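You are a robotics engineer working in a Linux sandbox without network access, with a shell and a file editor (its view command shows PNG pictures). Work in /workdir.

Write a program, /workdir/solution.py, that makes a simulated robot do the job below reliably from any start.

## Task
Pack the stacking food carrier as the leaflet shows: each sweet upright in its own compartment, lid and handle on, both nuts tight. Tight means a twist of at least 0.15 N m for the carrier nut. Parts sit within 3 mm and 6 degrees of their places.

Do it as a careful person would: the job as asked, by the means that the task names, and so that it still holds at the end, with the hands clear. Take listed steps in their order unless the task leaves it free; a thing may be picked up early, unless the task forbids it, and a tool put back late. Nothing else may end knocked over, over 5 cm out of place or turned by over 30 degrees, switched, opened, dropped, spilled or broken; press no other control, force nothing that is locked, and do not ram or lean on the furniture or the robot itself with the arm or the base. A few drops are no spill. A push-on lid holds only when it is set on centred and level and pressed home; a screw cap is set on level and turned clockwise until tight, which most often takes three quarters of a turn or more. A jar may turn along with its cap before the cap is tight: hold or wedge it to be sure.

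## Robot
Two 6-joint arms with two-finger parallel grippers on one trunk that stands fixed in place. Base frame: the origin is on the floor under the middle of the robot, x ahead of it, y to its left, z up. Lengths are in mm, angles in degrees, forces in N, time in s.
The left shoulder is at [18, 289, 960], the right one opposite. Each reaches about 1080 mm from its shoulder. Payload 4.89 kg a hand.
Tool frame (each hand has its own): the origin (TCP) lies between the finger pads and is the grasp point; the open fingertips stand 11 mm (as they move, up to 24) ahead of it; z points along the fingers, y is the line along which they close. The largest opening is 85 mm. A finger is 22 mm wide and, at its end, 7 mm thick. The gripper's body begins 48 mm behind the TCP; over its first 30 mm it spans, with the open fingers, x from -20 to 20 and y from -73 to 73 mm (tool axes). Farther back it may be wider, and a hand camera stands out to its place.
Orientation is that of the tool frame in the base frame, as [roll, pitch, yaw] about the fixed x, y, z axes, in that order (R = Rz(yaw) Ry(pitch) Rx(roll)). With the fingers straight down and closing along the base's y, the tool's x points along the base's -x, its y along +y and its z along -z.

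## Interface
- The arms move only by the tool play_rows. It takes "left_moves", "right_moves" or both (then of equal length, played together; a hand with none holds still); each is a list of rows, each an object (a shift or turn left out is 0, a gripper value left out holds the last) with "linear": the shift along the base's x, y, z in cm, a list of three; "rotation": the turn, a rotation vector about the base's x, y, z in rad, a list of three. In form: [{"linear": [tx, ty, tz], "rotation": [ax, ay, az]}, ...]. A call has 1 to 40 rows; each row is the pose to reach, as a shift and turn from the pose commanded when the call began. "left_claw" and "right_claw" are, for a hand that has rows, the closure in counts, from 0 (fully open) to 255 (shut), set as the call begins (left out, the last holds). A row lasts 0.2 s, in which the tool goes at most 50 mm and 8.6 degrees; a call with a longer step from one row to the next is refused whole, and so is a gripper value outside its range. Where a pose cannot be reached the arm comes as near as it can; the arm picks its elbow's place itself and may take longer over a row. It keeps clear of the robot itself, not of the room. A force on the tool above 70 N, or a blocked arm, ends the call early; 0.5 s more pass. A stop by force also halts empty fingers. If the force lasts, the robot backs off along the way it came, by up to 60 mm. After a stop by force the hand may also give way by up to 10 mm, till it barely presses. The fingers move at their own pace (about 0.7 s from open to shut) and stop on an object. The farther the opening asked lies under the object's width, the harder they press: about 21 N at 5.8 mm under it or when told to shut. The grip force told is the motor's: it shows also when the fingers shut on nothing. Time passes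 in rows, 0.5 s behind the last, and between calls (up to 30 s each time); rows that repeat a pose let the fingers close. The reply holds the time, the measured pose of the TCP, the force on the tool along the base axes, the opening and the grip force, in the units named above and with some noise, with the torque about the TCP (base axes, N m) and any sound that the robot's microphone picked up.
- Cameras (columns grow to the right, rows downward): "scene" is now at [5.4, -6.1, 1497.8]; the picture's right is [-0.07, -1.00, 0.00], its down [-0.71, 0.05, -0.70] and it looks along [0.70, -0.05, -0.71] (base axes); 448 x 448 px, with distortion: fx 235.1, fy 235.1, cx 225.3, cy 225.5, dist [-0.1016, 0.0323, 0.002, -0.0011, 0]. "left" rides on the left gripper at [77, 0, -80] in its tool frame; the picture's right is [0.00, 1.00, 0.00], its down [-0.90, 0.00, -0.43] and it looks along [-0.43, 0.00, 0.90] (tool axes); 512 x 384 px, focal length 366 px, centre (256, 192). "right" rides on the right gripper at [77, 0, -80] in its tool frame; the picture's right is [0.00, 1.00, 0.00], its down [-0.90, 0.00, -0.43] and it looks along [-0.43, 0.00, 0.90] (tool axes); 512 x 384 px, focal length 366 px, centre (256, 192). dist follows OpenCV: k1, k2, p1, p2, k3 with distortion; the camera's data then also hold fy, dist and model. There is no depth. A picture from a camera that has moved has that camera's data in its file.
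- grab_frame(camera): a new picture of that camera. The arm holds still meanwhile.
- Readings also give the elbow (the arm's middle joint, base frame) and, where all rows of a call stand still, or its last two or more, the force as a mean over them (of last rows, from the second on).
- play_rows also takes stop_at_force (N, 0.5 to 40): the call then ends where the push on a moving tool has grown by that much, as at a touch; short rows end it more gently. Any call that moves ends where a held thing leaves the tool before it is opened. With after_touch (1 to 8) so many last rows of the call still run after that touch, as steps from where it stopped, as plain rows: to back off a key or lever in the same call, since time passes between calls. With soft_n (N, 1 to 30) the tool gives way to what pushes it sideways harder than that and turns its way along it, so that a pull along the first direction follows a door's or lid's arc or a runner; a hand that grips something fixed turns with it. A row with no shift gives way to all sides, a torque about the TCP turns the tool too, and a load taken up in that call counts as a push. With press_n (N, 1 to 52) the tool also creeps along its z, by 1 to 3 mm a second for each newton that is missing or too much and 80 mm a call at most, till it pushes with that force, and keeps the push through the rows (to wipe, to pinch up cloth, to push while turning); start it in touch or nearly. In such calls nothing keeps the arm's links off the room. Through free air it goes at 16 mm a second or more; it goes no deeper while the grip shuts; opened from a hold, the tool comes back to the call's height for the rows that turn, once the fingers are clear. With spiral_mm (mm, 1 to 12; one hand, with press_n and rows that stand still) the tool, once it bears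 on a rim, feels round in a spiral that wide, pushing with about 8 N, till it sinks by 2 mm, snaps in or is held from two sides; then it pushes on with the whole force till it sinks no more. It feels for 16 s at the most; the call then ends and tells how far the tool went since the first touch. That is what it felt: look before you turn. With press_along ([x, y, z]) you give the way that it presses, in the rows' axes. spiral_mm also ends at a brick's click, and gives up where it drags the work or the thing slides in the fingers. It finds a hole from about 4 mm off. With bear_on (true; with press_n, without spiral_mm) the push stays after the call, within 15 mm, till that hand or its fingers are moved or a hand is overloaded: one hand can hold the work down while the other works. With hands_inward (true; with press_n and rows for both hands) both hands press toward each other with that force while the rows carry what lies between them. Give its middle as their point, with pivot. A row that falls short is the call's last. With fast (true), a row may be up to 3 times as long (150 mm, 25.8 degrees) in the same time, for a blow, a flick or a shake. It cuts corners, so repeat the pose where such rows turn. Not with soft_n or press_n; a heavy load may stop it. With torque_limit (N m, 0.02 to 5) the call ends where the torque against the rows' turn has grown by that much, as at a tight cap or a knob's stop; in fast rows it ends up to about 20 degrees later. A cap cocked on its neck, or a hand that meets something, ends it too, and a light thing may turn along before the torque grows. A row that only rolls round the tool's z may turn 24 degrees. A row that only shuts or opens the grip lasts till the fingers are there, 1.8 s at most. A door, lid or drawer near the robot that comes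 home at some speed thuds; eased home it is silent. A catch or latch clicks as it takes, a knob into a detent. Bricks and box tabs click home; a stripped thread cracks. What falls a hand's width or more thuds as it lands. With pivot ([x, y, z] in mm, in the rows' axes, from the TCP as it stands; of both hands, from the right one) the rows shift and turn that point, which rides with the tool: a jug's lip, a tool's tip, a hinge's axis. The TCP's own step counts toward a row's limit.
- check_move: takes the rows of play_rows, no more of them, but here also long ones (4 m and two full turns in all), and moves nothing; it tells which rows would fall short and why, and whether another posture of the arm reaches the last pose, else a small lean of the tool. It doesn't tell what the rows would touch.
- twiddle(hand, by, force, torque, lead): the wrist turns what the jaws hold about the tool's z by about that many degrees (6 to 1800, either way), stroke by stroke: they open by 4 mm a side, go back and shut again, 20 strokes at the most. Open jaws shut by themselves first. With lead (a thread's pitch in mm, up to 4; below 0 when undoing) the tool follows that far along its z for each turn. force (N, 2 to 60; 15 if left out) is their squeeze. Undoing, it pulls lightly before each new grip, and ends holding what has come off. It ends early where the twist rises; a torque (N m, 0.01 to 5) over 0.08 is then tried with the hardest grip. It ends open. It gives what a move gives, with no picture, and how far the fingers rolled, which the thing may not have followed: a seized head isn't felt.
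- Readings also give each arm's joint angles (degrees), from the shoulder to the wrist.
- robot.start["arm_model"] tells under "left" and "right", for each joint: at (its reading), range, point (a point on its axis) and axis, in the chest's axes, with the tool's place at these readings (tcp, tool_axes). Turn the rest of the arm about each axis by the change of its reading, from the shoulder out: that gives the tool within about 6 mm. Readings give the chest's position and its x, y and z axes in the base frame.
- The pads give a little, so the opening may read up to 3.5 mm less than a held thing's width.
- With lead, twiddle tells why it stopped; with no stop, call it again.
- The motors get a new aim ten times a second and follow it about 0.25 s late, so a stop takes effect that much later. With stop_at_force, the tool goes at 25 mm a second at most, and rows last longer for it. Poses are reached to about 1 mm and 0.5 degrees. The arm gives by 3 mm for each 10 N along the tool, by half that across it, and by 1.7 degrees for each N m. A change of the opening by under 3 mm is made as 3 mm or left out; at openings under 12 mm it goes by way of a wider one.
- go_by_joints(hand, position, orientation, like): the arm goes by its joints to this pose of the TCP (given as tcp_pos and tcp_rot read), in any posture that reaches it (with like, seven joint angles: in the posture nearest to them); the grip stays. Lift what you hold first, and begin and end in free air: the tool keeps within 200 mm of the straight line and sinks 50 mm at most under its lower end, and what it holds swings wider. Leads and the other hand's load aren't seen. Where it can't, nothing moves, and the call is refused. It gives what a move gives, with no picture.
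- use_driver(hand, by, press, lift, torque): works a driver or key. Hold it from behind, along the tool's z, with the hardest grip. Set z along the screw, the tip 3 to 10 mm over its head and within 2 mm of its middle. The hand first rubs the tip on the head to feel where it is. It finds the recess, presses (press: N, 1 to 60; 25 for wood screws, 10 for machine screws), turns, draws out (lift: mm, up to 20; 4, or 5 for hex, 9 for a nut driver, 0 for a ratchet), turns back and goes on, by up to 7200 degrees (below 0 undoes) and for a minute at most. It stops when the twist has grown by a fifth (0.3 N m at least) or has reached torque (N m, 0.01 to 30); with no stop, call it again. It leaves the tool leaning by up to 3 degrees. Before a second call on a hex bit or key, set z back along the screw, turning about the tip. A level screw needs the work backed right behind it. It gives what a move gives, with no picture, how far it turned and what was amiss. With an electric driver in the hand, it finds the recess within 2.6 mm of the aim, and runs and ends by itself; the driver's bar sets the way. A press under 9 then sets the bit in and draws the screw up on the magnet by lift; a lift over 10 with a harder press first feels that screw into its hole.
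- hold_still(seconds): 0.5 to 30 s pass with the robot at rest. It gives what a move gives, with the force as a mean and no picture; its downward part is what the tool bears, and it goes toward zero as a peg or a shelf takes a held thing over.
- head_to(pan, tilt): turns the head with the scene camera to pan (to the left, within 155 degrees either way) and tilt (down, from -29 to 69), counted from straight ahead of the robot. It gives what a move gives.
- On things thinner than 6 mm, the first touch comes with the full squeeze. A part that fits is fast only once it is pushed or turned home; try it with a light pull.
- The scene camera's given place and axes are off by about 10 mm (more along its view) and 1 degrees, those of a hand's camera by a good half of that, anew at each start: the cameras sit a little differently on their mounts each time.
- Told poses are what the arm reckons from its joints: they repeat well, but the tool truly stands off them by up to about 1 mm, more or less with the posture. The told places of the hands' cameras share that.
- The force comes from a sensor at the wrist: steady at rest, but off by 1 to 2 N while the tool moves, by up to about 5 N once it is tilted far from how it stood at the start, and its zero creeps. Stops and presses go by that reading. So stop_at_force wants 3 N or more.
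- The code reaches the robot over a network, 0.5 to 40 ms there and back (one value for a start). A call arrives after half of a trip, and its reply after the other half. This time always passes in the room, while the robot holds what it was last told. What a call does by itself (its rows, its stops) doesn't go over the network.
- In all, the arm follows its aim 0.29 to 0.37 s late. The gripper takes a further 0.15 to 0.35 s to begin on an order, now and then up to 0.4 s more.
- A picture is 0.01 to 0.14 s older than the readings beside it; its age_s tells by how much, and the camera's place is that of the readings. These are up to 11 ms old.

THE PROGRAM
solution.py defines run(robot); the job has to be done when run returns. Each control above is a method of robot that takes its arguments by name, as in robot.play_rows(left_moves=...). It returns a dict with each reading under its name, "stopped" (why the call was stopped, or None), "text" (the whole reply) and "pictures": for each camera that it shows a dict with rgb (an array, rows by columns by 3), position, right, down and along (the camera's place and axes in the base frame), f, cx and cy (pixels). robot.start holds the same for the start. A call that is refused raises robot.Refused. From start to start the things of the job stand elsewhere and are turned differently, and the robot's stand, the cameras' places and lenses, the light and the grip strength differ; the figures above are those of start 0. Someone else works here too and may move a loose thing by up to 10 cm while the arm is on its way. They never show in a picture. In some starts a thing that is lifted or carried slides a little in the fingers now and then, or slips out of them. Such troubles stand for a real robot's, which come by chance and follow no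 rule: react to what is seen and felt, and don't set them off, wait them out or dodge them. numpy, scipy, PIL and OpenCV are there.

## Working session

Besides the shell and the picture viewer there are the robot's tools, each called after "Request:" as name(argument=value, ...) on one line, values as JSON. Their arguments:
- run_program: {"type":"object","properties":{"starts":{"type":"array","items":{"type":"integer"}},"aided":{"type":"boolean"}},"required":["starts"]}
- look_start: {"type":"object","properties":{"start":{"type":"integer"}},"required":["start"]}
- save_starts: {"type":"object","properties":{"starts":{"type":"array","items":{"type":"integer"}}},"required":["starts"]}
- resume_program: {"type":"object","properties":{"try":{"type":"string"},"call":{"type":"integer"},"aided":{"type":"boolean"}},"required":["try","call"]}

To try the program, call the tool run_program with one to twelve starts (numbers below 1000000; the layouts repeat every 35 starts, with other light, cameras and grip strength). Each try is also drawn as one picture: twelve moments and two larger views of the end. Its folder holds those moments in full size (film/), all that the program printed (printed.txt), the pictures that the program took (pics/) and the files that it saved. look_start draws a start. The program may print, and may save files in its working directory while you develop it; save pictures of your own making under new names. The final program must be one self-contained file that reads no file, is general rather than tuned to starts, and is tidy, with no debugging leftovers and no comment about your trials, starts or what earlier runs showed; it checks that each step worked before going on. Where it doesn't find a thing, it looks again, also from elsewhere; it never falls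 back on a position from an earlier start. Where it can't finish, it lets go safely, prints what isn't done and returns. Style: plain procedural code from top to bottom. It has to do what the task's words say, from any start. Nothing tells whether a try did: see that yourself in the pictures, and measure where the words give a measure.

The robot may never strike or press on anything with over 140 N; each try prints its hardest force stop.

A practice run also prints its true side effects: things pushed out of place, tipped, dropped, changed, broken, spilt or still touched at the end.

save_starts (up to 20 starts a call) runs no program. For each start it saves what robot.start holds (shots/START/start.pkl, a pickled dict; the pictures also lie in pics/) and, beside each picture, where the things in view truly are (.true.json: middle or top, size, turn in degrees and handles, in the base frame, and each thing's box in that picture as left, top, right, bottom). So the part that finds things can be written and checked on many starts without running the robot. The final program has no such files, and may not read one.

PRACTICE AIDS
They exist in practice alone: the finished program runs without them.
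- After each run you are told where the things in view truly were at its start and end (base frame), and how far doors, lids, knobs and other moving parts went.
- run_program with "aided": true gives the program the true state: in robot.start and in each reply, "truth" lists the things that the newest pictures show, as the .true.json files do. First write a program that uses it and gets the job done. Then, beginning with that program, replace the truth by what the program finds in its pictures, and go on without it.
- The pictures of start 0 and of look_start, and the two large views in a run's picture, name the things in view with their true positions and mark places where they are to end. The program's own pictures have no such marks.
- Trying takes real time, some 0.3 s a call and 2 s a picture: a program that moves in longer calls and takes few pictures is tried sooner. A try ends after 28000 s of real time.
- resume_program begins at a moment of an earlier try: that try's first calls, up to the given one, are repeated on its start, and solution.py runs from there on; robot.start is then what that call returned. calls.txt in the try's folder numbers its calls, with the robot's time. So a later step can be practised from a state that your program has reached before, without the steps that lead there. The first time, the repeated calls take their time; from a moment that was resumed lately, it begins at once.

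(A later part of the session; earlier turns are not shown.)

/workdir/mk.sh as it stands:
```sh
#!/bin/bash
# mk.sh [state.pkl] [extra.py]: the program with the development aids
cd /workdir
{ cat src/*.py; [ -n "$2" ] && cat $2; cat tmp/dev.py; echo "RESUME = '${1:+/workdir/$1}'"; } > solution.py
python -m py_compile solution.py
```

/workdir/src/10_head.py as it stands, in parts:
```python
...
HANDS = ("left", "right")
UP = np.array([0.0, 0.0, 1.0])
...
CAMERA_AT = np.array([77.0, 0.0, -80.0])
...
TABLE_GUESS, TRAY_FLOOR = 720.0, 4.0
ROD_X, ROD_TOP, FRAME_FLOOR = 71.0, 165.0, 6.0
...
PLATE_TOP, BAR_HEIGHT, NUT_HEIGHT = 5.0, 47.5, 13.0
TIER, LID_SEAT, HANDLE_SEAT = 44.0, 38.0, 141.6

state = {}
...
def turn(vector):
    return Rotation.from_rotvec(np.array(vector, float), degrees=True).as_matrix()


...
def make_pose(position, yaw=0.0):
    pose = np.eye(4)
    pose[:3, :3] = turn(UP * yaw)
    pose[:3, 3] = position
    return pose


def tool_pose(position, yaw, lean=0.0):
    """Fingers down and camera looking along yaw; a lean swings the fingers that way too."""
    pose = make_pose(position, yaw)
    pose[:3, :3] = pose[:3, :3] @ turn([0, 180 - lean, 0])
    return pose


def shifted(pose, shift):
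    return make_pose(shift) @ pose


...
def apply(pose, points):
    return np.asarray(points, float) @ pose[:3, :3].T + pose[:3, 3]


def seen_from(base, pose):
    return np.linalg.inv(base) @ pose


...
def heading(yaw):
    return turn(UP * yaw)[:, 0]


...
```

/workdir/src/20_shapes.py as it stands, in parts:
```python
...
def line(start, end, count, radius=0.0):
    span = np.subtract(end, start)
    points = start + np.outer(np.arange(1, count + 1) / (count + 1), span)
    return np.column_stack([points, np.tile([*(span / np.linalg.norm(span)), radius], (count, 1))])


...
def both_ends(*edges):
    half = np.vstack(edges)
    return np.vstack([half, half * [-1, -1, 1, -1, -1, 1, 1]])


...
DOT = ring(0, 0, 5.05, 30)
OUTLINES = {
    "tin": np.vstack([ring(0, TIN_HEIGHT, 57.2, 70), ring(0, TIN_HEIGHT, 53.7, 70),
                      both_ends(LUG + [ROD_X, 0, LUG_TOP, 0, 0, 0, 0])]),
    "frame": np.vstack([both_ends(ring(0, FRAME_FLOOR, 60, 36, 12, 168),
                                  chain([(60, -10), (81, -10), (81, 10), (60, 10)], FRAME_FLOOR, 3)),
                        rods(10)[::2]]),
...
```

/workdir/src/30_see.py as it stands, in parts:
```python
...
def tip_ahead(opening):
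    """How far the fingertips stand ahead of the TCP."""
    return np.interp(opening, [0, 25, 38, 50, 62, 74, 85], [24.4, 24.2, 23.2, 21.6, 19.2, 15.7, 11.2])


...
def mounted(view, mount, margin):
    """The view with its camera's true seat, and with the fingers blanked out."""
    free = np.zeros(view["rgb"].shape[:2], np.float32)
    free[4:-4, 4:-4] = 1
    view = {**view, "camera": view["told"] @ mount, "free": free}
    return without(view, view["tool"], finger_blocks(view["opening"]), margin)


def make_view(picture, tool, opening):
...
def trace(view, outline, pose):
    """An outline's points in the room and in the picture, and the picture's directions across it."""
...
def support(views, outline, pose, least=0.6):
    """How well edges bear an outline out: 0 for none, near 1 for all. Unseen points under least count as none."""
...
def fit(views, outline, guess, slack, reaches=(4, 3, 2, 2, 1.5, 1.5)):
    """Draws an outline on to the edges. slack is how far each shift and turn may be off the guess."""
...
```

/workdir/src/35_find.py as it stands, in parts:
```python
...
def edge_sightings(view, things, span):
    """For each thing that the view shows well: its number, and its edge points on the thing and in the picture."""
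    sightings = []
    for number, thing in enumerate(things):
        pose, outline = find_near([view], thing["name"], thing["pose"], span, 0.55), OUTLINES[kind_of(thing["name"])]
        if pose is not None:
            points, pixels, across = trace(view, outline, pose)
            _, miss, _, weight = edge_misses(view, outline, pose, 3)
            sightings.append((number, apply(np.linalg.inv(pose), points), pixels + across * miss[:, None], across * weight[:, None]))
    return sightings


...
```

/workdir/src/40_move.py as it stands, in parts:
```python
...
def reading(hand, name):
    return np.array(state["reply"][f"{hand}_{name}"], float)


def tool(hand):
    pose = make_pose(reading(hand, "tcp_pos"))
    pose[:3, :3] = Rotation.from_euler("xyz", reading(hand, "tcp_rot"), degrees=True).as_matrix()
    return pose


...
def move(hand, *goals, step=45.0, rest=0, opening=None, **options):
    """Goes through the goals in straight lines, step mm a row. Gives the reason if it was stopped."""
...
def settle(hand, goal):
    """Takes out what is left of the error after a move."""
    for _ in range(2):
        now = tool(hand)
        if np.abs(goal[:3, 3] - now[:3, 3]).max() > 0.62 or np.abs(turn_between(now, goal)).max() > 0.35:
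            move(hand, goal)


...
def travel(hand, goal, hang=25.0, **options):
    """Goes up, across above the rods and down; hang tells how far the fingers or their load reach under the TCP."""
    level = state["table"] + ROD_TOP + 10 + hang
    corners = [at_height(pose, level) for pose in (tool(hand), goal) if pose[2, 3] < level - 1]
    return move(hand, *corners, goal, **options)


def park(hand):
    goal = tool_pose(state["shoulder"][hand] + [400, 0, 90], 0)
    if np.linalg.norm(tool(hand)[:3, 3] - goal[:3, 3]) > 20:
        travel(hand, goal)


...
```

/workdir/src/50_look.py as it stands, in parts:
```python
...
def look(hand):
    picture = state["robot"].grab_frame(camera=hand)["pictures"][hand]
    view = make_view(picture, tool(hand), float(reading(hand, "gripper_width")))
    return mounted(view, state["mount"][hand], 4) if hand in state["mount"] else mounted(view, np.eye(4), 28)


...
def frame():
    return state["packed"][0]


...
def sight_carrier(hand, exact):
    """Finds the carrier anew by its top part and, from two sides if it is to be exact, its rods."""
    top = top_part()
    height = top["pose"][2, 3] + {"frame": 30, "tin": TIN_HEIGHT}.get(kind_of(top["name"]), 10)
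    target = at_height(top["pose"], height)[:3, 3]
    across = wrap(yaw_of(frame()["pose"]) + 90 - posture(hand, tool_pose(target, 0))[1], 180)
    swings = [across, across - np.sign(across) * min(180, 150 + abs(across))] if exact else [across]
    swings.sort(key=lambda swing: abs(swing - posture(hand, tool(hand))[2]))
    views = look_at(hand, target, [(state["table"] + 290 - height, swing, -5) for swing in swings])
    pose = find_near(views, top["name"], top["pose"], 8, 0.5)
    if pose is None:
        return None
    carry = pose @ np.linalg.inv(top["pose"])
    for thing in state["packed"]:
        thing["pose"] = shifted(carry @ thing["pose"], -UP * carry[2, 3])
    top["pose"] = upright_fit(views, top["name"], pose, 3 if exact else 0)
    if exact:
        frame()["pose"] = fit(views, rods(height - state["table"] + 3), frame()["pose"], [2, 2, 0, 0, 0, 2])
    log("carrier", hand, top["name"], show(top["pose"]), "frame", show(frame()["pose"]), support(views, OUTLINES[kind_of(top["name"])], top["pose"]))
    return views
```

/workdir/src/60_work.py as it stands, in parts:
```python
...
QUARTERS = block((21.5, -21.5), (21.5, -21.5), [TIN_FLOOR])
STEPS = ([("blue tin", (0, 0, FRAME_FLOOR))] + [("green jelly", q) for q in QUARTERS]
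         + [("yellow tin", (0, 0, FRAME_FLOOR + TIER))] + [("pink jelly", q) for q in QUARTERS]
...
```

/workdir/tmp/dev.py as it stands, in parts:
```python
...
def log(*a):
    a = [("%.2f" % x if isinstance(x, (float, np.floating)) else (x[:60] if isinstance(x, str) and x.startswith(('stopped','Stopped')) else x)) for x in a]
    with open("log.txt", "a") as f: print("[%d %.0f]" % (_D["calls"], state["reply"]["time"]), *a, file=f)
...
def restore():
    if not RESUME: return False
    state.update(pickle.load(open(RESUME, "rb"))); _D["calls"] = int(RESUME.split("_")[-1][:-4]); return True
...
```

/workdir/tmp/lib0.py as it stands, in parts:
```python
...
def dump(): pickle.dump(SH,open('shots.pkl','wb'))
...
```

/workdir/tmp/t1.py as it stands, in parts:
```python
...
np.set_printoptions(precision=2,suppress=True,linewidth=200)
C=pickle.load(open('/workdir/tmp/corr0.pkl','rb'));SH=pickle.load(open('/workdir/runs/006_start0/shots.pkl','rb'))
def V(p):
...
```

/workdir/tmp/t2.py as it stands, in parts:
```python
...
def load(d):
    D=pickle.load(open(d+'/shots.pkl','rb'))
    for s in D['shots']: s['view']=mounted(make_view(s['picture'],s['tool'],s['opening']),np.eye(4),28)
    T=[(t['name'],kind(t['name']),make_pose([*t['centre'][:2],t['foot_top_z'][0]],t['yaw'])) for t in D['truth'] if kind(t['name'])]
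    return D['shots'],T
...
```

View /workdir/tmp/a.png

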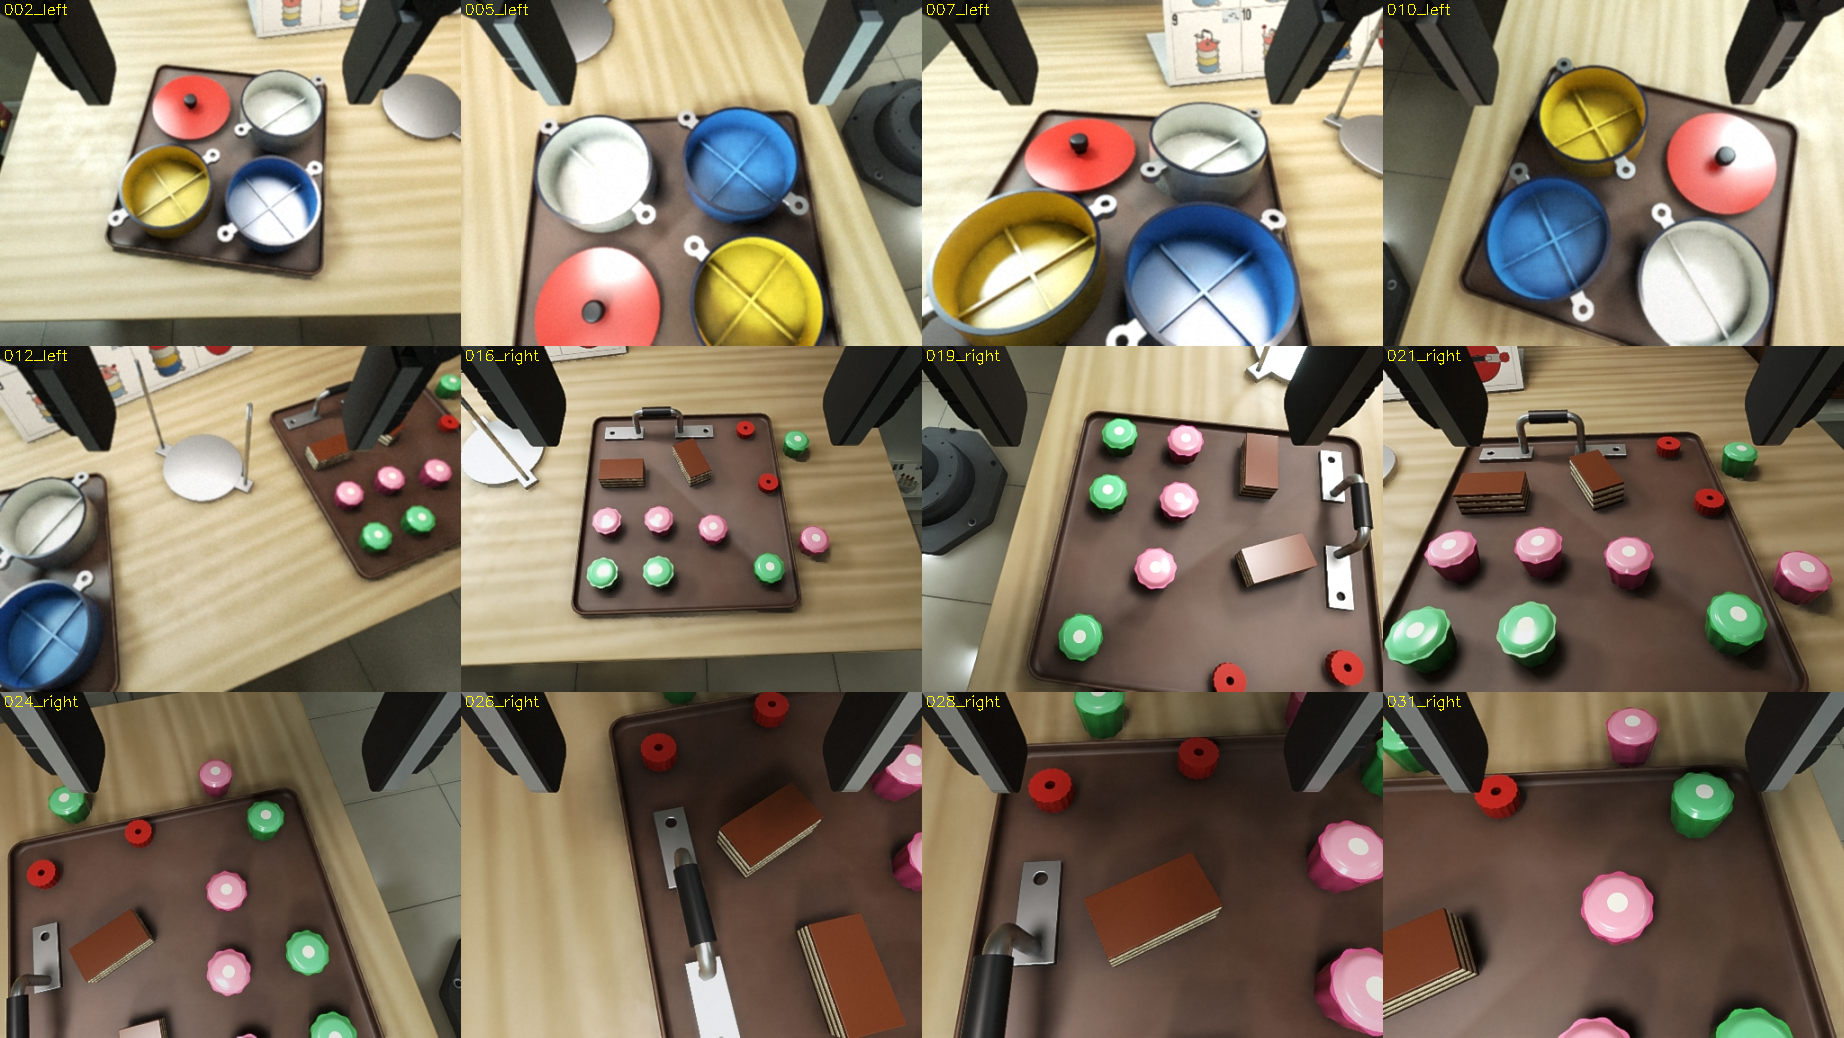

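```bash
cd /workdir && cat > tmp/v.py <<'E'
# v.py run scale cols calls... (a-b for ranges) -> tmp/a.png
import sys,cv2,numpy as np,glob,pickle,os
d=glob.glob('/workdir/runs/'+sys.argv[1])[0];sc,cols=float(sys.argv[2]),int(sys.argv[3]);ims=[]
for a in sys.argv[4:]:
    lo,hi=(a.split('-')*2)[:2]
    for n in range(int(lo),int(hi)+1):
        f=f'{d}/view_{n}.pkl'
        if not os.path.exists(f): continue
        s=pickle.load(open(f,'rb'));im=np.asarray(s['picture']['rgb'],np.uint8)[::-1,::-1,::-1]
        im=cv2.resize(im,None,fx=sc,fy=sc,interpolation=cv2.INTER_CUBIC if sc>1 else cv2.INTER_AREA).copy()
        cv2.putText(im,f"{n} {s['hand']}",(3,14),0,0.5,(0,255,255),1);ims.append(im)
while len(ims)%cols: ims.append(np.zeros_like(ims[0]))
cv2.imwrite('/workdir/tmp/a.png',np.vstack([np.hstack(ims[i:i+cols]) for i in range(0,len(ims),cols)]))
E
python tmp/v.py 011_start0 0.8 4 42 47 50 54 77 82 87 133 138 140 223 225
```

```text
(no output)
```

View /workdir/tmp/a.png

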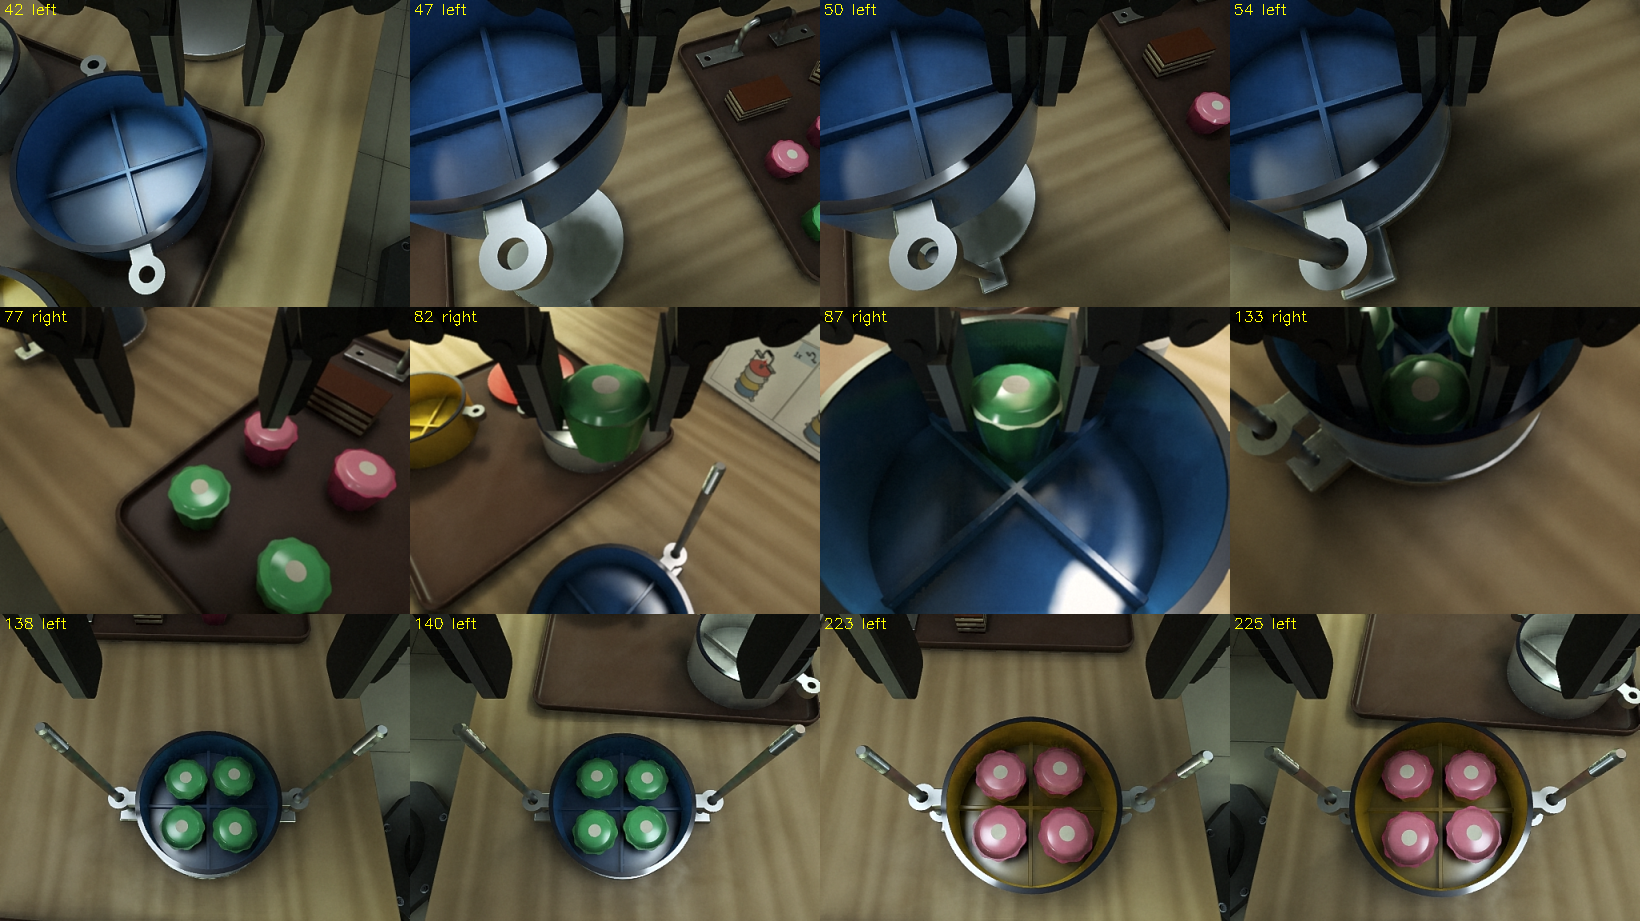

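```bash
cd /workdir && ls runs/011_start0/state_* | tr '\n' ' ' && python - <<'E'
s=open('src/60_work.py').read()
s=s.replace('(0, 0, FRAME_FLOOR','(0, 0, TIN_SEAT')
open('src/60_work.py','w').write(s)
s=open('src/10_head.py').read()
s=s.replace('TIER, LID_SEAT, HANDLE_SEAT = 44.0, 38.0, 141.6','TIN_SEAT, TIER, LID_SEAT, HANDLE_SEAT = 8.4, 44.0, 38.0, 144.0')
open('src/10_head.py','w').write(s)
s=open('src/50_look.py').read()
s=s.replace('''(state["table"] + 290 - height, swing, -5)''','''(max(state["table"] + 290 - height, 190), swing, -5)''').replace('pose, 3 if exact else 0)','pose, 3)')
open('src/50_look.py','w').write(s)
import pickle,glob
f=sorted(glob.glob('runs/011_start0/state_*'),key=lambda f:int(f.split('_')[-1][:-4]))[-1]
st=pickle.load(open(f,'rb'))
for t in st['packed'][-1:]: print(t['pose'][2,3]); t['pose'][2,3]=815.6
pickle.dump(st,open('tmp/'+f.split('/')[-1],'wb'));print(f)
E
./mk.sh tmp/state_241.pkl
```

```text
runs/011_start0/state_104.pkl runs/011_start0/state_119.pkl runs/011_start0/state_135.pkl runs/011_start0/state_156.pkl runs/011_start0/state_173.pkl runs/011_start0/state_188.pkl runs/011_start0/state_205.pkl runs/011_start0/state_220.pkl runs/011_start0/state_241.pkl runs/011_start0/state_36.pkl runs/011_start0/state_73.pkl runs/011_start0/state_89.pkl 812.3537124966314
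runs/011_start0/state_241.pkl
```

Request:
resume_program(try="011_start0", call=241, aided=true)

```text
start 0: the program ran to its end; ended at 614 s after 70 calls; force stops 0; side effects: rt handle is still touched; picture: runs/012_start0/film.png
truly, at the start (base frame, mm): carrier frame middle [865.0, -50.0, 803.0], turned -179.0 degrees; blue carrier tin middle [747.0, 167.0, 746.0], turned -48.0 degrees; yellow carrier tin middle [754.0, 299.0, 746.0], turned -48.0 degrees; white carrier tin middle [890.0, 159.0, 746.0], turned -48.0 degrees; carrier lid middle [898.0, 291.0, 738.0], turned -93.0 degrees; carrier handle middle [916.0, -311.0, 751.0], turned -90.0 degrees; green jelly mould middle [693.0, -247.0, 738.0], turned -90.0 degrees; green jelly mould middle [693.0, -313.0, 738.0], turned -90.0 degrees; green jelly mould middle [693.0, -379.0, 738.0], turned -90.0 degrees; green jelly mould middle [693.0, -445.0, 738.0], turned -90.0 degrees; pink jelly mould middle [761.0, -247.0, 738.0], turned -90.0 degrees; pink jelly mould middle [774.0, -309.0, 738.0], turned 83.0 degrees; pink jelly mould middle [761.0, -379.0, 738.0], turned -90.0 degrees; pink jelly mould middle [861.0, -507.0, 734.0], turned 95.0 degrees; layer cake middle [838.0, -261.0, 737.0], turned -90.0 degrees; layer cake middle [833.0, -374.0, 737.0], turned 37.0 degrees
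truly, at the end (base frame, mm): carrier frame middle [763.0, -9.0, 803.0], turned -179.0 degrees; blue carrier tin middle [763.0, -9.0, 750.0], turned 1.0 degrees; yellow carrier tin middle [763.0, -9.0, 794.0], turned 1.0 degrees; white carrier tin middle [763.0, -9.0, 838.0], turned 2.0 degrees; carrier lid middle [764.0, -10.0, 868.0], turned -122.0 degrees; carrier handle middle [763.0, -11.0, 911.0], turned 0.0 degrees; brown tin tray middle [822.0, 229.0, 726.0], turned -93.0 degrees; brown sweets tray middle [798.0, -346.0, 726.0], turned -90.0 degrees; carrier leaflet middle [1141.0, -94.0, 853.0], turned -97.0 degrees
line 932, in run
    try: _run(_Robot(robot))
         ~~~~^^^^^^^^^^^^^^^
  File "solution.py", line 894, in run
    put(name, frame() if kind_of(name) in ("tin", "handle", "nut") else top_part(), offset)
    ~~~^^^^^^^^^^^^^^^^^^^^^^^^^^^^^^^^^^^^^^^^^^^^^^^^^^^^^^^^^^^^^^^^^^^^^^^^^^^^^^^^^^^^
  File "solution.py", line 860, in put
    require(not stopped, "entry")
    ~~~~~~~^^^^^^^^^^^^^^^^^^^^^^
  File "solution.py", line 593, in require
    raise RuntimeError(trouble)
RuntimeError: entry

sim 614 real 749 calls 311
```

```bash
cd /workdir && cat > lg.sh <<'E'
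#!/bin/bash
# lg.sh [run]: the log of a run, shortened
d=${1:+$(ls -d /workdir/runs/$1* | head -1)}; d=${d:-$(ls -d /workdir/runs/* | tail -1)}
sed -E 's/stopped in row ([0-9]+) \([a-z]+ hand\): the force on the tool changed ?/TOUCH\1/' $d/log.txt | cut -c1-${W:-220}
E
chmod +x lg.sh; ./lg.sh
```

```text
[241 489] checkpoint 12
[241 489] plan cake right 3.80 (832.5 -261.1 752.7 y-0.3 t10.0) (762.5 5.9 848.6 y91.4 t10.0)
[244 496] carrier right white tin (762.4 -8.9 815.9 y1.7 t0.0) frame (762.4 -8.9 718.4 y1.7 t0.0) 0.83
[246 500] take right cake (838.0 -261.1 722.7 y89.7 t0.0) (838.4 -260.7 722.8 y90.2 t0.0) 0.90
[249 505] grip 58.5 0.7 (832.9 -261.1 752.4 y0.1 t9.9)
[251 510] in hand (-0.4 -2.0 0.2 y0.8 t0.0) 0.35
[255 515] down TOUCH7(-0.2 0.3 22.5 y0.1 t0.3) [-0.7  0.7  0.5]
[256 517] seat TOUCH5(0.0 0.5 19.9 y0.1 t0.3) [-0.6  0.3  0.3]
[259 520] checkpoint 13
[259 520] plan cake right 3.94 (829.5 -369.5 752.7 y-53.0 t10.0) (762.9 -23.4 848.9 y-88.3 t10.0)
[261 521] carrier right white tin (762.7 -8.9 815.8 y1.7 t0.0) frame (762.7 -8.9 718.4 y1.7 t0.0) 0.84
[263 527] take right cake (832.8 -373.9 722.7 y37.0 t0.0) (832.4 -373.4 722.7 y37.2 t0.0) 0.68
[266 530] STOP stopped in row 1 (right hand): the held thing left the tool;
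[266 532] grip 58.5 0.0 (829.1 -368.9 752.3 y-52.8 t10.1)
[268 536] in hand (0.0 2.9 -0.3 y-0.1 t0.0) 0.39
[272 542] down TOUCH7(0.7 -0.4 21.3 y0.1 t0.2) [-0.4  0.   0.7]
[273 547] seat None (0.3 -0.2 -0.5 y0.1 t0.2) [-0.1  0.1  1.3]
[276 549] checkpoint 14
[276 549] plan lid left 0.02 (898.2 290.9 761.7 y0.0 t0.0) (762.7 -8.9 892.8 y-28.3 t0.0)
[281 562] carrier left white tin (763.0 -8.9 815.4 y1.8 t0.0) frame (763.2 -8.6 718.4 y1.1 t0.0) 0.83
[283 566] take left lid (898.2 290.9 722.7 y0.0 t0.0) (898.5 290.9 723.0 y-0.0 t0.0) 0.97
[286 571] grip 19.9 21.2 (899.0 291.1 761.8 y-0.2 t0.2)
[288 575] in hand (-1.2 0.3 1.0 y0.0 t0.0) 0.89
[291 579] down None (0.7 -0.2 6.6 y-0.1 t0.2) [-0.3 -0.4 -1.5]
[292 582] seat TOUCH10(0.4 -0.1 -0.2 y-0.1 t0.2) [0.1 0.1 0.2]
[295 584] checkpoint 15
[295 584] plan handle right 0.28 (916.1 -311.2 782.7 y-90.2 t0.0) (763.2 -8.6 922.4 y1.1 t0.0)
[300 597] carrier right lid (763.1 -9.6 854.2 y0.0 t0.0) frame (762.6 -10.2 718.4 y-0.4 t0.0) 0.96
[302 601] take right handle (916.1 -311.2 722.7 y89.8 t0.0) (915.6 -311.7 722.7 y90.1 t0.0) 0.76
[305 606] grip 13.7 20.7 (915.6 -311.8 783.1 y-89.8 t0.2)
[307 610] in hand (0.5 -0.3 2.2 y-0.3 t0.6) 0.54
[309 612] over (-0.5 0.3 -1.3 y0.1 t0.3)
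[311 614] entry TOUCH4(-0.4 0.2 22.1 y0.1 t0.3) [-2.   0.6  0.8]
[311 614] Traceback (most recent call last):
  File "solution.py", line 932, in run
    try: _run(_Robot(robot))
         ~~~~^^^^^^^^^^^^^^^
  File "solution.py", line 894, in run
    put(name, frame() if kind_of(name) in ("tin", "handle", "nut") else top_part(), offset)
    ~~~^^^^^^^^^^^^^^^^^^^^^^^^^^^^^^^^^^^^^^^^^^^^^^^^^^^^^^^^^^^^^^^^^^^^^^^^^^^^^^^^^^^^
  File "solution.py", line 860, in put
    require(not stopped, "entry")
    ~~~~~~~^^^^^^^^^^^^^^^^^^^^^^
  File "solution.py", line 593, in require
    raise RuntimeError(trouble)
RuntimeError: entry
```

```bash
cd /workdir && python tmp/v.py 012_start0 0.8 4 246 251 257 261 268 274 279 288 298 300 307 310
```

```text
(no output)
```

View /workdir/tmp/a.png

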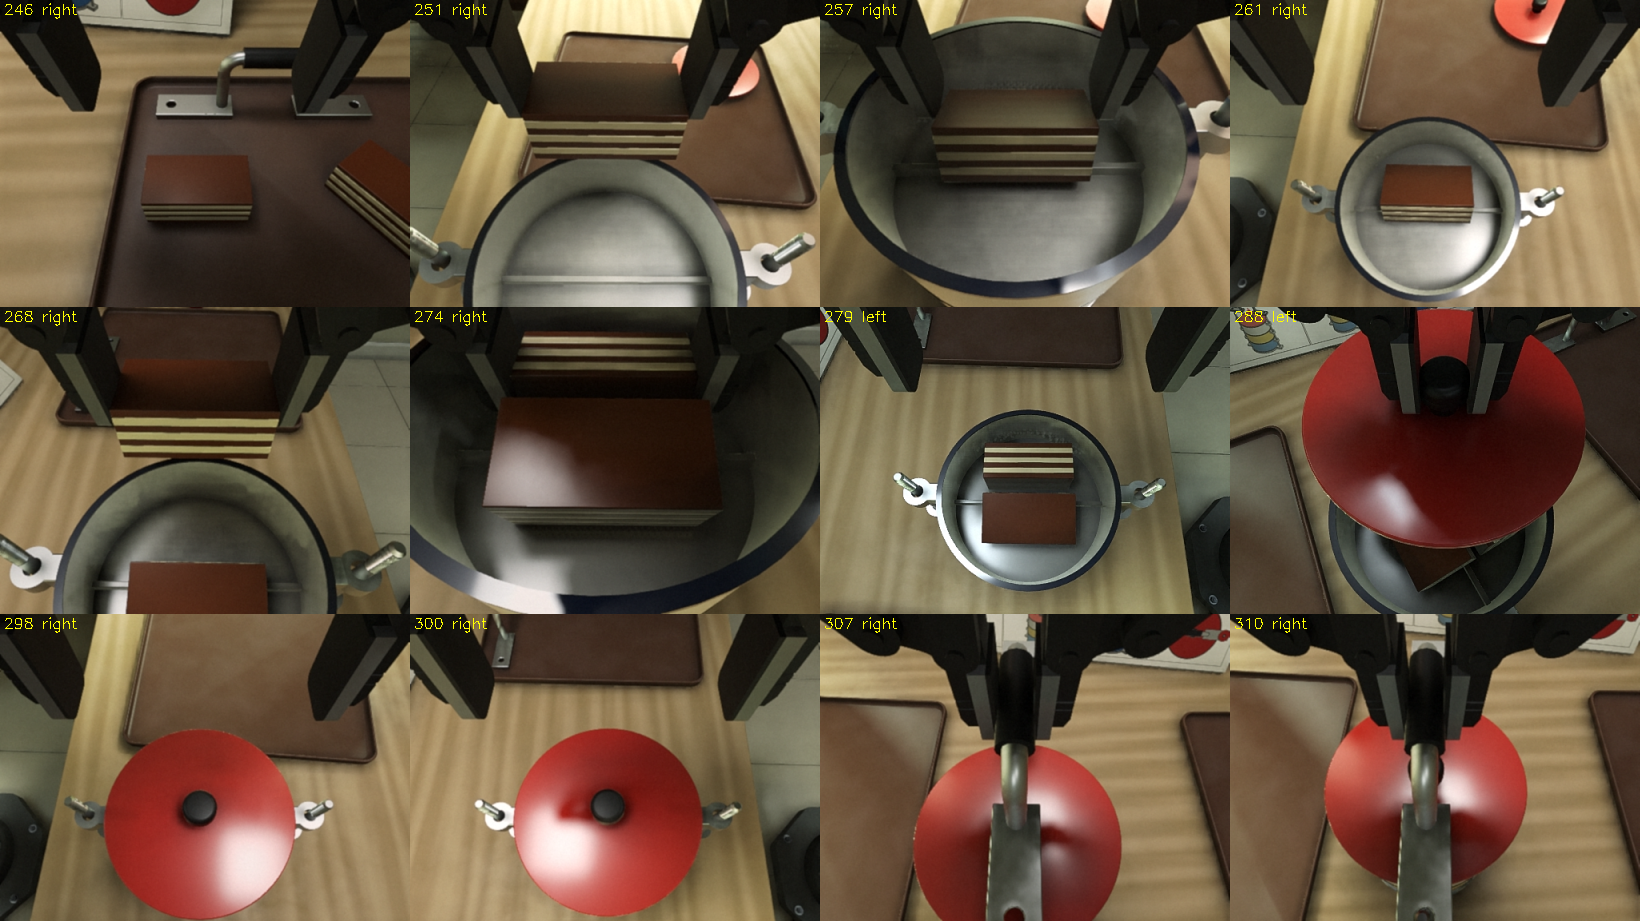

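```bash
cd /workdir && ./lg.sh 011 | grep -E "down|seat" | cut -c1-70 | tail -20; cat > tmp/x_leaf.py <<'E'
def run(robot):
    start = robot.start
    state.update(robot=robot, reply=start, mount={}, loose=[], packed=[], table=TABLE_GUESS, surveys=0)
    state["shoulder"] = {hand: np.add(start["chest position"], start["arm_model"][hand]["point"][0]) for hand in HANDS}
    park("left")
    n = turn(UP * -7) @ np.array([np.cos(np.radians(17)), 0, -np.sin(np.radians(17))]); r = heading(-97); u = np.cross(r, n)
    def at(a, b, d):
        p = tool_pose(np.array([1141, -94, 853.]) + a * r + b * u - d * n, -7, 73 - 25.5)
        return shifted(p, -p[:3, :3] @ CAMERA_AT)
    move("right", shifted(at(47, 75, 230), UP * 60), at(47, 75, 230), rest=2); o = robot.grab_frame(camera="right")
    print([t for t in o["truth"] if "leaf" in t["name"]])
    for a, b in ((47, 75), (47, 10)):
        move("right", at(a, b, 160), step=5, stop_at_force=4, rest=2); look("right")
E
./mk.sh "" tmp/x_leaf.py
```

```text
[85 199] down None (0.2 0.7 6.1 y-0.0 t0.3) [-0.7  0.   0.3]
[86 201] seat TOUCH6(0.5 0.8 3.3 y-0.0 t0.3) [-0.7  0.3  1.4]
[100 225] down None (0.7 0.5 5.7 y-0.2 t0.2) [-0.6  0.4  0.6]
[101 226] seat TOUCH5(0.8 0.4 3.1 y-0.2 t0.2) [-0.4  0.5  1.1]
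[115 254] down None (0.9 -0.4 6.3 y-0.2 t0.3) [-0.5  0.5  0.6]
[116 256] seat TOUCH7(0.9 -0.8 2.9 y-0.1 t0.3) [-0.1 -0.2  1. ]
[131 287] down None (-0.4 -0.0 6.2 y-0.1 t0.1) [-0.3  0.2  0.6]
[132 289] seat TOUCH7(-0.4 0.2 1.7 y-0.1 t0.1) [-0.3  0.2  1.3]
[152 328] down None (0.7 -0.1 5.4 y0.1 t0.3) [ 0.4 -0.1 -0.8]
[153 330] seat TOUCH6 (0.4 0.1 3.6 y0.1 t0.2) [0.3 0.1 1. ]
[169 357] down None (0.4 -0.5 6.3 y0.1 t0.2) [-0.5  0.4  0.7]
[170 359] seat TOUCH6(0.4 -0.2 3.2 y0.1 t0.1) [-0.6  0.7  0.7]
[184 382] down None (0.5 0.4 5.6 y-0.2 t0.2) [-0.7  0.3  0.8]
[185 384] seat TOUCH6(0.2 0.4 3.2 y-0.2 t0.2) [-1.   0.4  1.5]
[201 412] down None (-0.7 -0.3 6.1 y-0.1 t0.0) [-0.4  0.1  0.5]
[202 414] seat TOUCH8(-0.5 -0.1 2.4 y-0.1 t0.1) [-0.6  0.1  1.6]
[216 445] down None (-0.8 0.3 5.9 y0.1 t0.2) [-0.4 -0.1  0.9]
[217 446] seat TOUCH6(-0.9 0.2 3.3 y0.1 t0.1) [-0.3  0.   1.9]
[237 484] down None (-0.1 0.6 5.7 y0.2 t0.3) [ 0.4 -0.2 -1.1]
[238 486] seat TOUCH7 (-0.1 0.5 3.0 y0.2 t0.1) [-0.2  0.3  0.5]
```

Request:
run_program(starts=[0], aided=true)

```text
start 0: the program ran to its end; ended at 15 s after 7 calls; force stops 0; side effects: none; picture: runs/013_start0/film.png
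truly, at the start (base frame, mm): carrier frame middle [865.0, -50.0, 803.0], turned -179.0 degrees; blue carrier tin middle [747.0, 167.0, 746.0], turned -48.0 degrees; yellow carrier tin middle [754.0, 299.0, 746.0], turned -48.0 degrees; white carrier tin middle [890.0, 159.0, 746.0], turned -48.0 degrees; carrier lid middle [898.0, 291.0, 738.0], turned -93.0 degrees; carrier handle middle [916.0, -311.0, 751.0], turned -90.0 degrees; green jelly mould middle [693.0, -247.0, 738.0], turned -90.0 degrees; green jelly mould middle [693.0, -313.0, 738.0], turned -90.0 degrees; green jelly mould middle [693.0, -379.0, 738.0], turned -90.0 degrees; green jelly mould middle [693.0, -445.0, 738.0], turned -90.0 degrees; pink jelly mould middle [761.0, -247.0, 738.0], turned -90.0 degrees; pink jelly mould middle [774.0, -309.0, 738.0], turned 83.0 degrees; pink jelly mould middle [761.0, -379.0, 738.0], turned -90.0 degrees; pink jelly mould middle [861.0, -507.0, 734.0], turned 95.0 degrees; layer cake middle [838.0, -261.0, 737.0], turned -90.0 degrees; layer cake middle [833.0, -374.0, 737.0], turned 37.0 degrees
truly, at the end (base frame, mm): carrier frame middle [865.0, -50.0, 803.0], turned -179.0 degrees; blue carrier tin middle [747.0, 167.0, 746.0], turned -48.0 degrees; yellow carrier tin middle [754.0, 299.0, 746.0], turned -48.0 degrees; white carrier tin middle [890.0, 159.0, 746.0], turned -48.0 degrees; carrier lid middle [898.0, 291.0, 738.0], turned -93.0 degrees; carrier handle middle [916.0, -311.0, 751.0], turned -90.0 degrees; layer cake middle [838.0, -261.0, 737.0], turned -90.0 degrees; carrier leaflet middle [1141.0, -94.0, 853.0], turned -97.0 degrees; brown sweets tray middle [798.0, -346.0, 726.0], turned -90.0 degrees
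[{'name': 'carrier leaflet', 'centre': [1141.0, -94.0, 853.0], 'size': [420.0, 193.0, 265.0], 'yaw': -97.0, 'tilt': 0, 'foot_top_z': [720.0, 985.0]}]
sim 15 real 14 calls 7
```

```bash
cd /workdir && python tmp/v.py 013_start0 1.8 2 5-20
```

```text
(no output)
```

View /workdir/tmp/a.png

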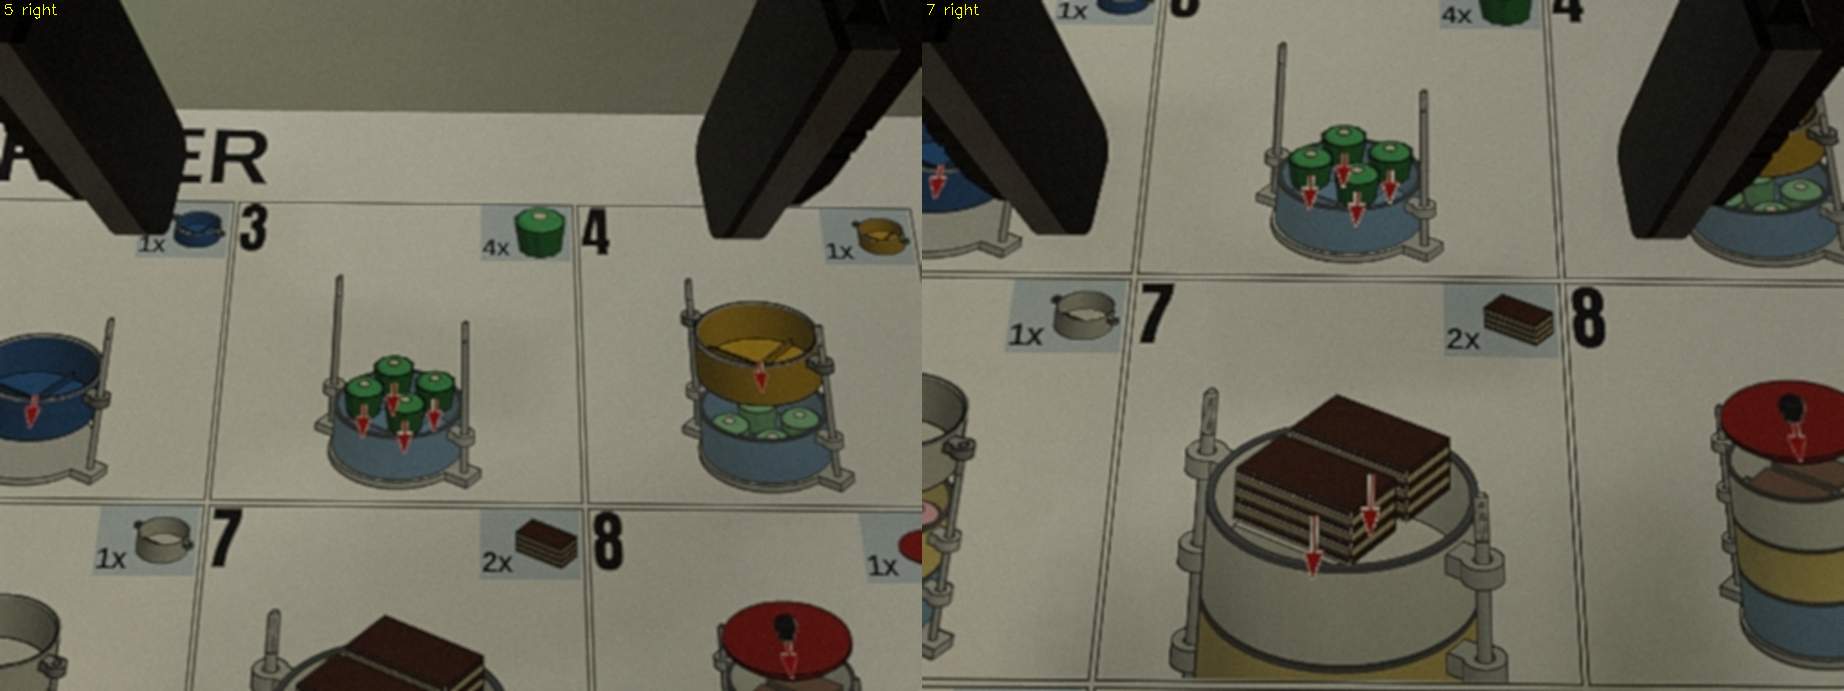

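```bash
cd /workdir && cat > tmp/x_probe.py <<'E'
def run(robot):
    state.update(robot=robot, reply=robot.start); restore()
    sight_carrier("left", True)
    top = apply(frame()["pose"], [-ROD_X, 0, ROD_TOP])
    for w, pts in ((39, [(0, 3)] + [(0, 3 + t) for t in (8, 10, 12, 14, 16, 18, 22, 28, 33, 38)] + [(3 + x, t) for t in (3, 11, 22) for x in (8, 10, 12, 14, 17)] + [(11, 14), (12.5, 15.5), (-11, 14)]),
                   (58.5, [(0, 3)] + [(0, 3 + t) for t in (12, 14, 16, 28, 33, 38)] + [(15, 11), (17, 11)])):
        out = []
        for x, t in pts:
            p = tool_pose(top, 180); p = shifted(p, -p[:3, :3] @ [x, w / 2 + t, tip_ahead(w)])
            if not out: travel("left", shifted(p, UP * 8), opening=w)
            move("left", shifted(p, UP * 8), step=8); settle("left", shifted(p, UP * 8))
            s = move("left", shifted(p, -UP * 60), step=3, stop_at_force=3)
            q = apply(np.linalg.inv(tool("left")), top)
            out.append("x%.1f t%.1f h%.1f%s" % (q[0], q[1] - reading("left", "gripper_width") / 2, tip_ahead(w) - q[2], "" if s else "+"))
            move("left", shifted(p, UP * 8), step=20)
        print(w, "; ".join(out))
E
./mk.sh runs/011_start0/state_36.pkl tmp/x_probe.py
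```

```text
(no output)
```

Request:
resume_program(try="011_start0", call=36, aided=true)

```text
start 0: the program ran to its end; ended at 376 s after 132 calls; force stops 0; side effects: none; picture: runs/014_start0/film.png
truly, at the start (base frame, mm): carrier frame middle [865.0, -50.0, 803.0], turned -179.0 degrees; blue carrier tin middle [747.0, 167.0, 746.0], turned -48.0 degrees; yellow carrier tin middle [754.0, 299.0, 746.0], turned -48.0 degrees; white carrier tin middle [890.0, 159.0, 746.0], turned -48.0 degrees; carrier lid middle [898.0, 291.0, 738.0], turned -93.0 degrees; carrier handle middle [916.0, -311.0, 751.0], turned -90.0 degrees; green jelly mould middle [693.0, -247.0, 738.0], turned -90.0 degrees; green jelly mould middle [693.0, -313.0, 738.0], turned -90.0 degrees; green jelly mould middle [693.0, -379.0, 738.0], turned -90.0 degrees; green jelly mould middle [693.0, -445.0, 738.0], turned -90.0 degrees; pink jelly mould middle [761.0, -247.0, 738.0], turned -90.0 degrees; pink jelly mould middle [774.0, -309.0, 738.0], turned 83.0 degrees; pink jelly mould middle [761.0, -379.0, 738.0], turned -90.0 degrees; pink jelly mould middle [861.0, -507.0, 734.0], turned 95.0 degrees; layer cake middle [838.0, -261.0, 737.0], turned -90.0 degrees; layer cake middle [833.0, -374.0, 737.0], turned 37.0 degrees
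truly, at the end (base frame, mm): carrier frame middle [762.0, -10.0, 803.0], turned -177.0 degrees; blue carrier tin middle [747.0, 167.0, 746.0], turned -48.0 degrees; yellow carrier tin middle [754.0, 299.0, 746.0], turned -48.0 degrees; white carrier tin middle [890.0, 159.0, 746.0], turned -48.0 degrees; carrier lid middle [898.0, 291.0, 738.0], turned -93.0 degrees; carrier handle middle [916.0, -311.0, 751.0], turned -90.0 degrees; green jelly mould middle [693.0, -247.0, 738.0], turned -90.0 degrees; green jelly mould middle [693.0, -313.0, 738.0], turned -90.0 degrees; green jelly mould middle [693.0, -379.0, 738.0], turned -90.0 degrees; green jelly mould middle [693.0, -445.0, 738.0], turned -90.0 degrees; pink jelly mould middle [761.0, -247.0, 738.0], turned -90.0 degrees; pink jelly mould middle [774.0, -309.0, 738.0], turned 83.0 degrees; pink jelly mould middle [761.0, -379.0, 738.0], turned -90.0 degrees; pink jelly mould middle [861.0, -507.0, 734.0], turned 95.0 degrees; layer cake middle [838.0, -261.0, 737.0], turned -90.0 degrees; layer cake middle [833.0, -374.0, 737.0], turned 37.0 degrees
39 x-0.2 t3.5 h-1.6; x-0.6 t10.6 h4.1; x-0.3 t12.4 h4.3; x-0.4 t14.8 h37.2; x-0.5 t16.4 h38.0; x-0.4 t19.4 h39.7; x-0.3 t21.2 h40.5; x-0.4 t25.4 h42.7; x-0.2 t31.1 h59.7+; x-0.6 t35.8 h60.1+; x0.2 t40.3 h59.7+; x10.7 t3.1 h-1.7; x12.3 t3.1 h-1.6; x15.0 t3.1 h37.2; x16.8 t2.5 h60.5+; x19.7 t2.7 h60.5+; x10.5 t10.0 h38.0; x12.7 t11.2 h39.7; x15.0 t11.0 h60.3+; x16.8 t10.8 h60.6+; x19.5 t11.0 h60.6+; x10.8 t22.4 h42.8; x12.7 t22.2 h43.0; x14.5 t21.9 h43.4; x16.6 t22.1 h60.3+; x19.7 t22.2 h60.4+; x10.8 t13.9 h60.8+; x12.1 t14.9 h47.3; x-11.4 t13.5 h40.7
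58.5 x-0.1 t3.0 h-1.6; x-0.6 t14.8 h37.0; x-0.5 t16.8 h38.2; x-0.2 t18.9 h39.4; x-0.2 t31.0 h60.3+; x-0.3 t36.4 h59.4+; x-0.5 t41.8 h59.4+; x14.6 t12.2 h41.9; x16.4 t12.0 h59.3+
sim 376 real 344 calls 168
```

```bash
cd /workdir && cat > tmp/off.py <<'E'
import pickle,json,time,collections,sys,glob
for f in sorted(glob.glob('/workdir/src/*.py')): exec(open(f).read())
exec(open('/workdir/tmp/dev.py').read());log=print
state['offset']={h:np.zeros(3) for h in HANDS}
def V(run,n,mount=None):
    s=pickle.load(open(glob.glob(f'/workdir/runs/{run}*/view_{n}.pkl')[0],'rb'))
    if 'offset' in s: state['offset'][s['hand']]=s['offset']
    try: v=make_view(s['picture'],s['tool'],s['opening'])
    except TypeError: v=make_view(s['hand'],s['picture'],shifted(s['tool'],-state['offset'][s['hand']]),s['opening'])
    m=s['mount'] if mount is None else mount
    v=mounted(v,np.eye(4) if m is None else m,4);v['raw']=np.asarray(s['picture']['rgb'],np.uint8);v['truth']=s['truth'];return v
def draw(v,items,sc=2,crop=None):
    im=cv2.resize(v['raw'][...,::-1],None,fx=sc,fy=sc,interpolation=cv2.INTER_CUBIC).copy();P=[]
    for (o,p),c in zip(items,[(0,255,255),(255,255,0),(255,0,255),(0,255,0)]*9):
        for q in trace(v,o,p)[1]: cv2.circle(im,tuple((((q+.5)*sc-.5)*16).astype(int).tolist()),14,c,-1,cv2.LINE_AA,4);P.append(q*sc)
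    if crop: im=cv2.getRectSubPix(im,(crop,crop),tuple(np.round((np.min(P,0)+np.max(P,0))/2).tolist()))
    return im[::-1,::-1]
def save(ims,cols):
    ims=list(ims)
    while len(ims)%cols: ims.append(np.zeros_like(ims[0]))
    cv2.imwrite('/workdir/tmp/a.png',np.vstack([np.hstack(ims[i:i+cols]) for i in range(0,len(ims),cols)]))
E
cat > tmp/t5.py <<'E'
exec(open('/workdir/tmp/off.py').read())
T=make_pose([762.7,-8.9,815.8],1.7)
vs=[V('012',244),V('012',251),V('012',257),V('012',261)]
print([(z,round(support(vs,both_ends(line((-50,1.3,z),(50,1.3,z),40)),T),2)) for z in range(3,32,2)])
B=make_pose([762.5,-9.6,727.6],1.5);vb=[V('011',138),V('011',140)]
for q in QUARTERS:
    p=fit(vb,DOT+[0,0,28,0,0,0,0],B@make_pose(q),[3,3,3,0,0,0]);print(q,seen_from(B,p)[:3,3])
Y=make_pose([762.6,-9.1,771.5],1.6);vb=[V('011',223),V('011',225)]
for q in QUARTERS:
    p=fit(vb,DOT+[0,0,28,0,0,0,0],Y@make_pose(q),[3,3,3,0,0,0]);print(q,seen_from(Y,p)[:3,3])
for n in(257,261,274,279): print(n,[(t['centre'],t['tilt'],t['foot_top_z']) for t in V('012',n)['truth'] if 'cake' in t['name']])
save([draw(v,[(OUTLINES['tin'],T),(line((-50,0,8),(50,0,8),20),T),(line((-50,0,23),(50,0,23),20),T)],1.6) for v in (vs[2],V('012',274))],2)
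E
OMP_NUM_THREADS=1 python tmp/t5.py
```

```text
[(3, np.float64(0.4)), (5, np.float64(0.52)), (7, np.float64(0.64)), (9, np.float64(0.73)), (11, np.float64(0.81)), (13, np.float64(0.59)), (15, np.float64(0.35)), (17, np.float64(0.29)), (19, np.float64(0.37)), (21, np.float64(0.41)), (23, np.float64(0.44)), (25, np.float64(0.26)), (27, np.float64(0.24)), (29, np.float64(0.15)), (31, np.float64(0.09))]
[21.5 21.5  3. ] [21.13 21.35  4.24]
[ 21.5 -21.5   3. ] [ 19.09 -19.56   4.35]
[-21.5  21.5   3. ] [-21.28  22.92   4.31]
[-21.5 -21.5   3. ] [-21.81 -22.69   4.23]
[21.5 21.5  3. ] [20.96 21.01  3.92]
[ 21.5 -21.5   3. ] [ 21.48 -20.08   3.89]
[-21.5  21.5   3. ] [-23.26  21.57   3.97]
[-21.5 -21.5   3. ] [-20.14 -23.37   3.84]
257 [([762.0, 0.0, 837.0], 18, [820.0, 854.0]), ([833.0, -374.0, 737.0], 0, [724.0, 749.0])]
261 [([762.0, 0.0, 837.0], 18, [820.0, 854.0]), ([833.0, -374.0, 737.0], 0, [724.0, 749.0])]
274 [([762.0, 3.0, 836.0], 15, [820.0, 852.0]), ([764.0, -32.0, 836.0], 90, [820.0, 852.0])]
279 [([762.0, 3.0, 836.0], 15, [820.0, 852.0]), ([764.0, -32.0, 836.0], 90, [820.0, 852.0])]
```

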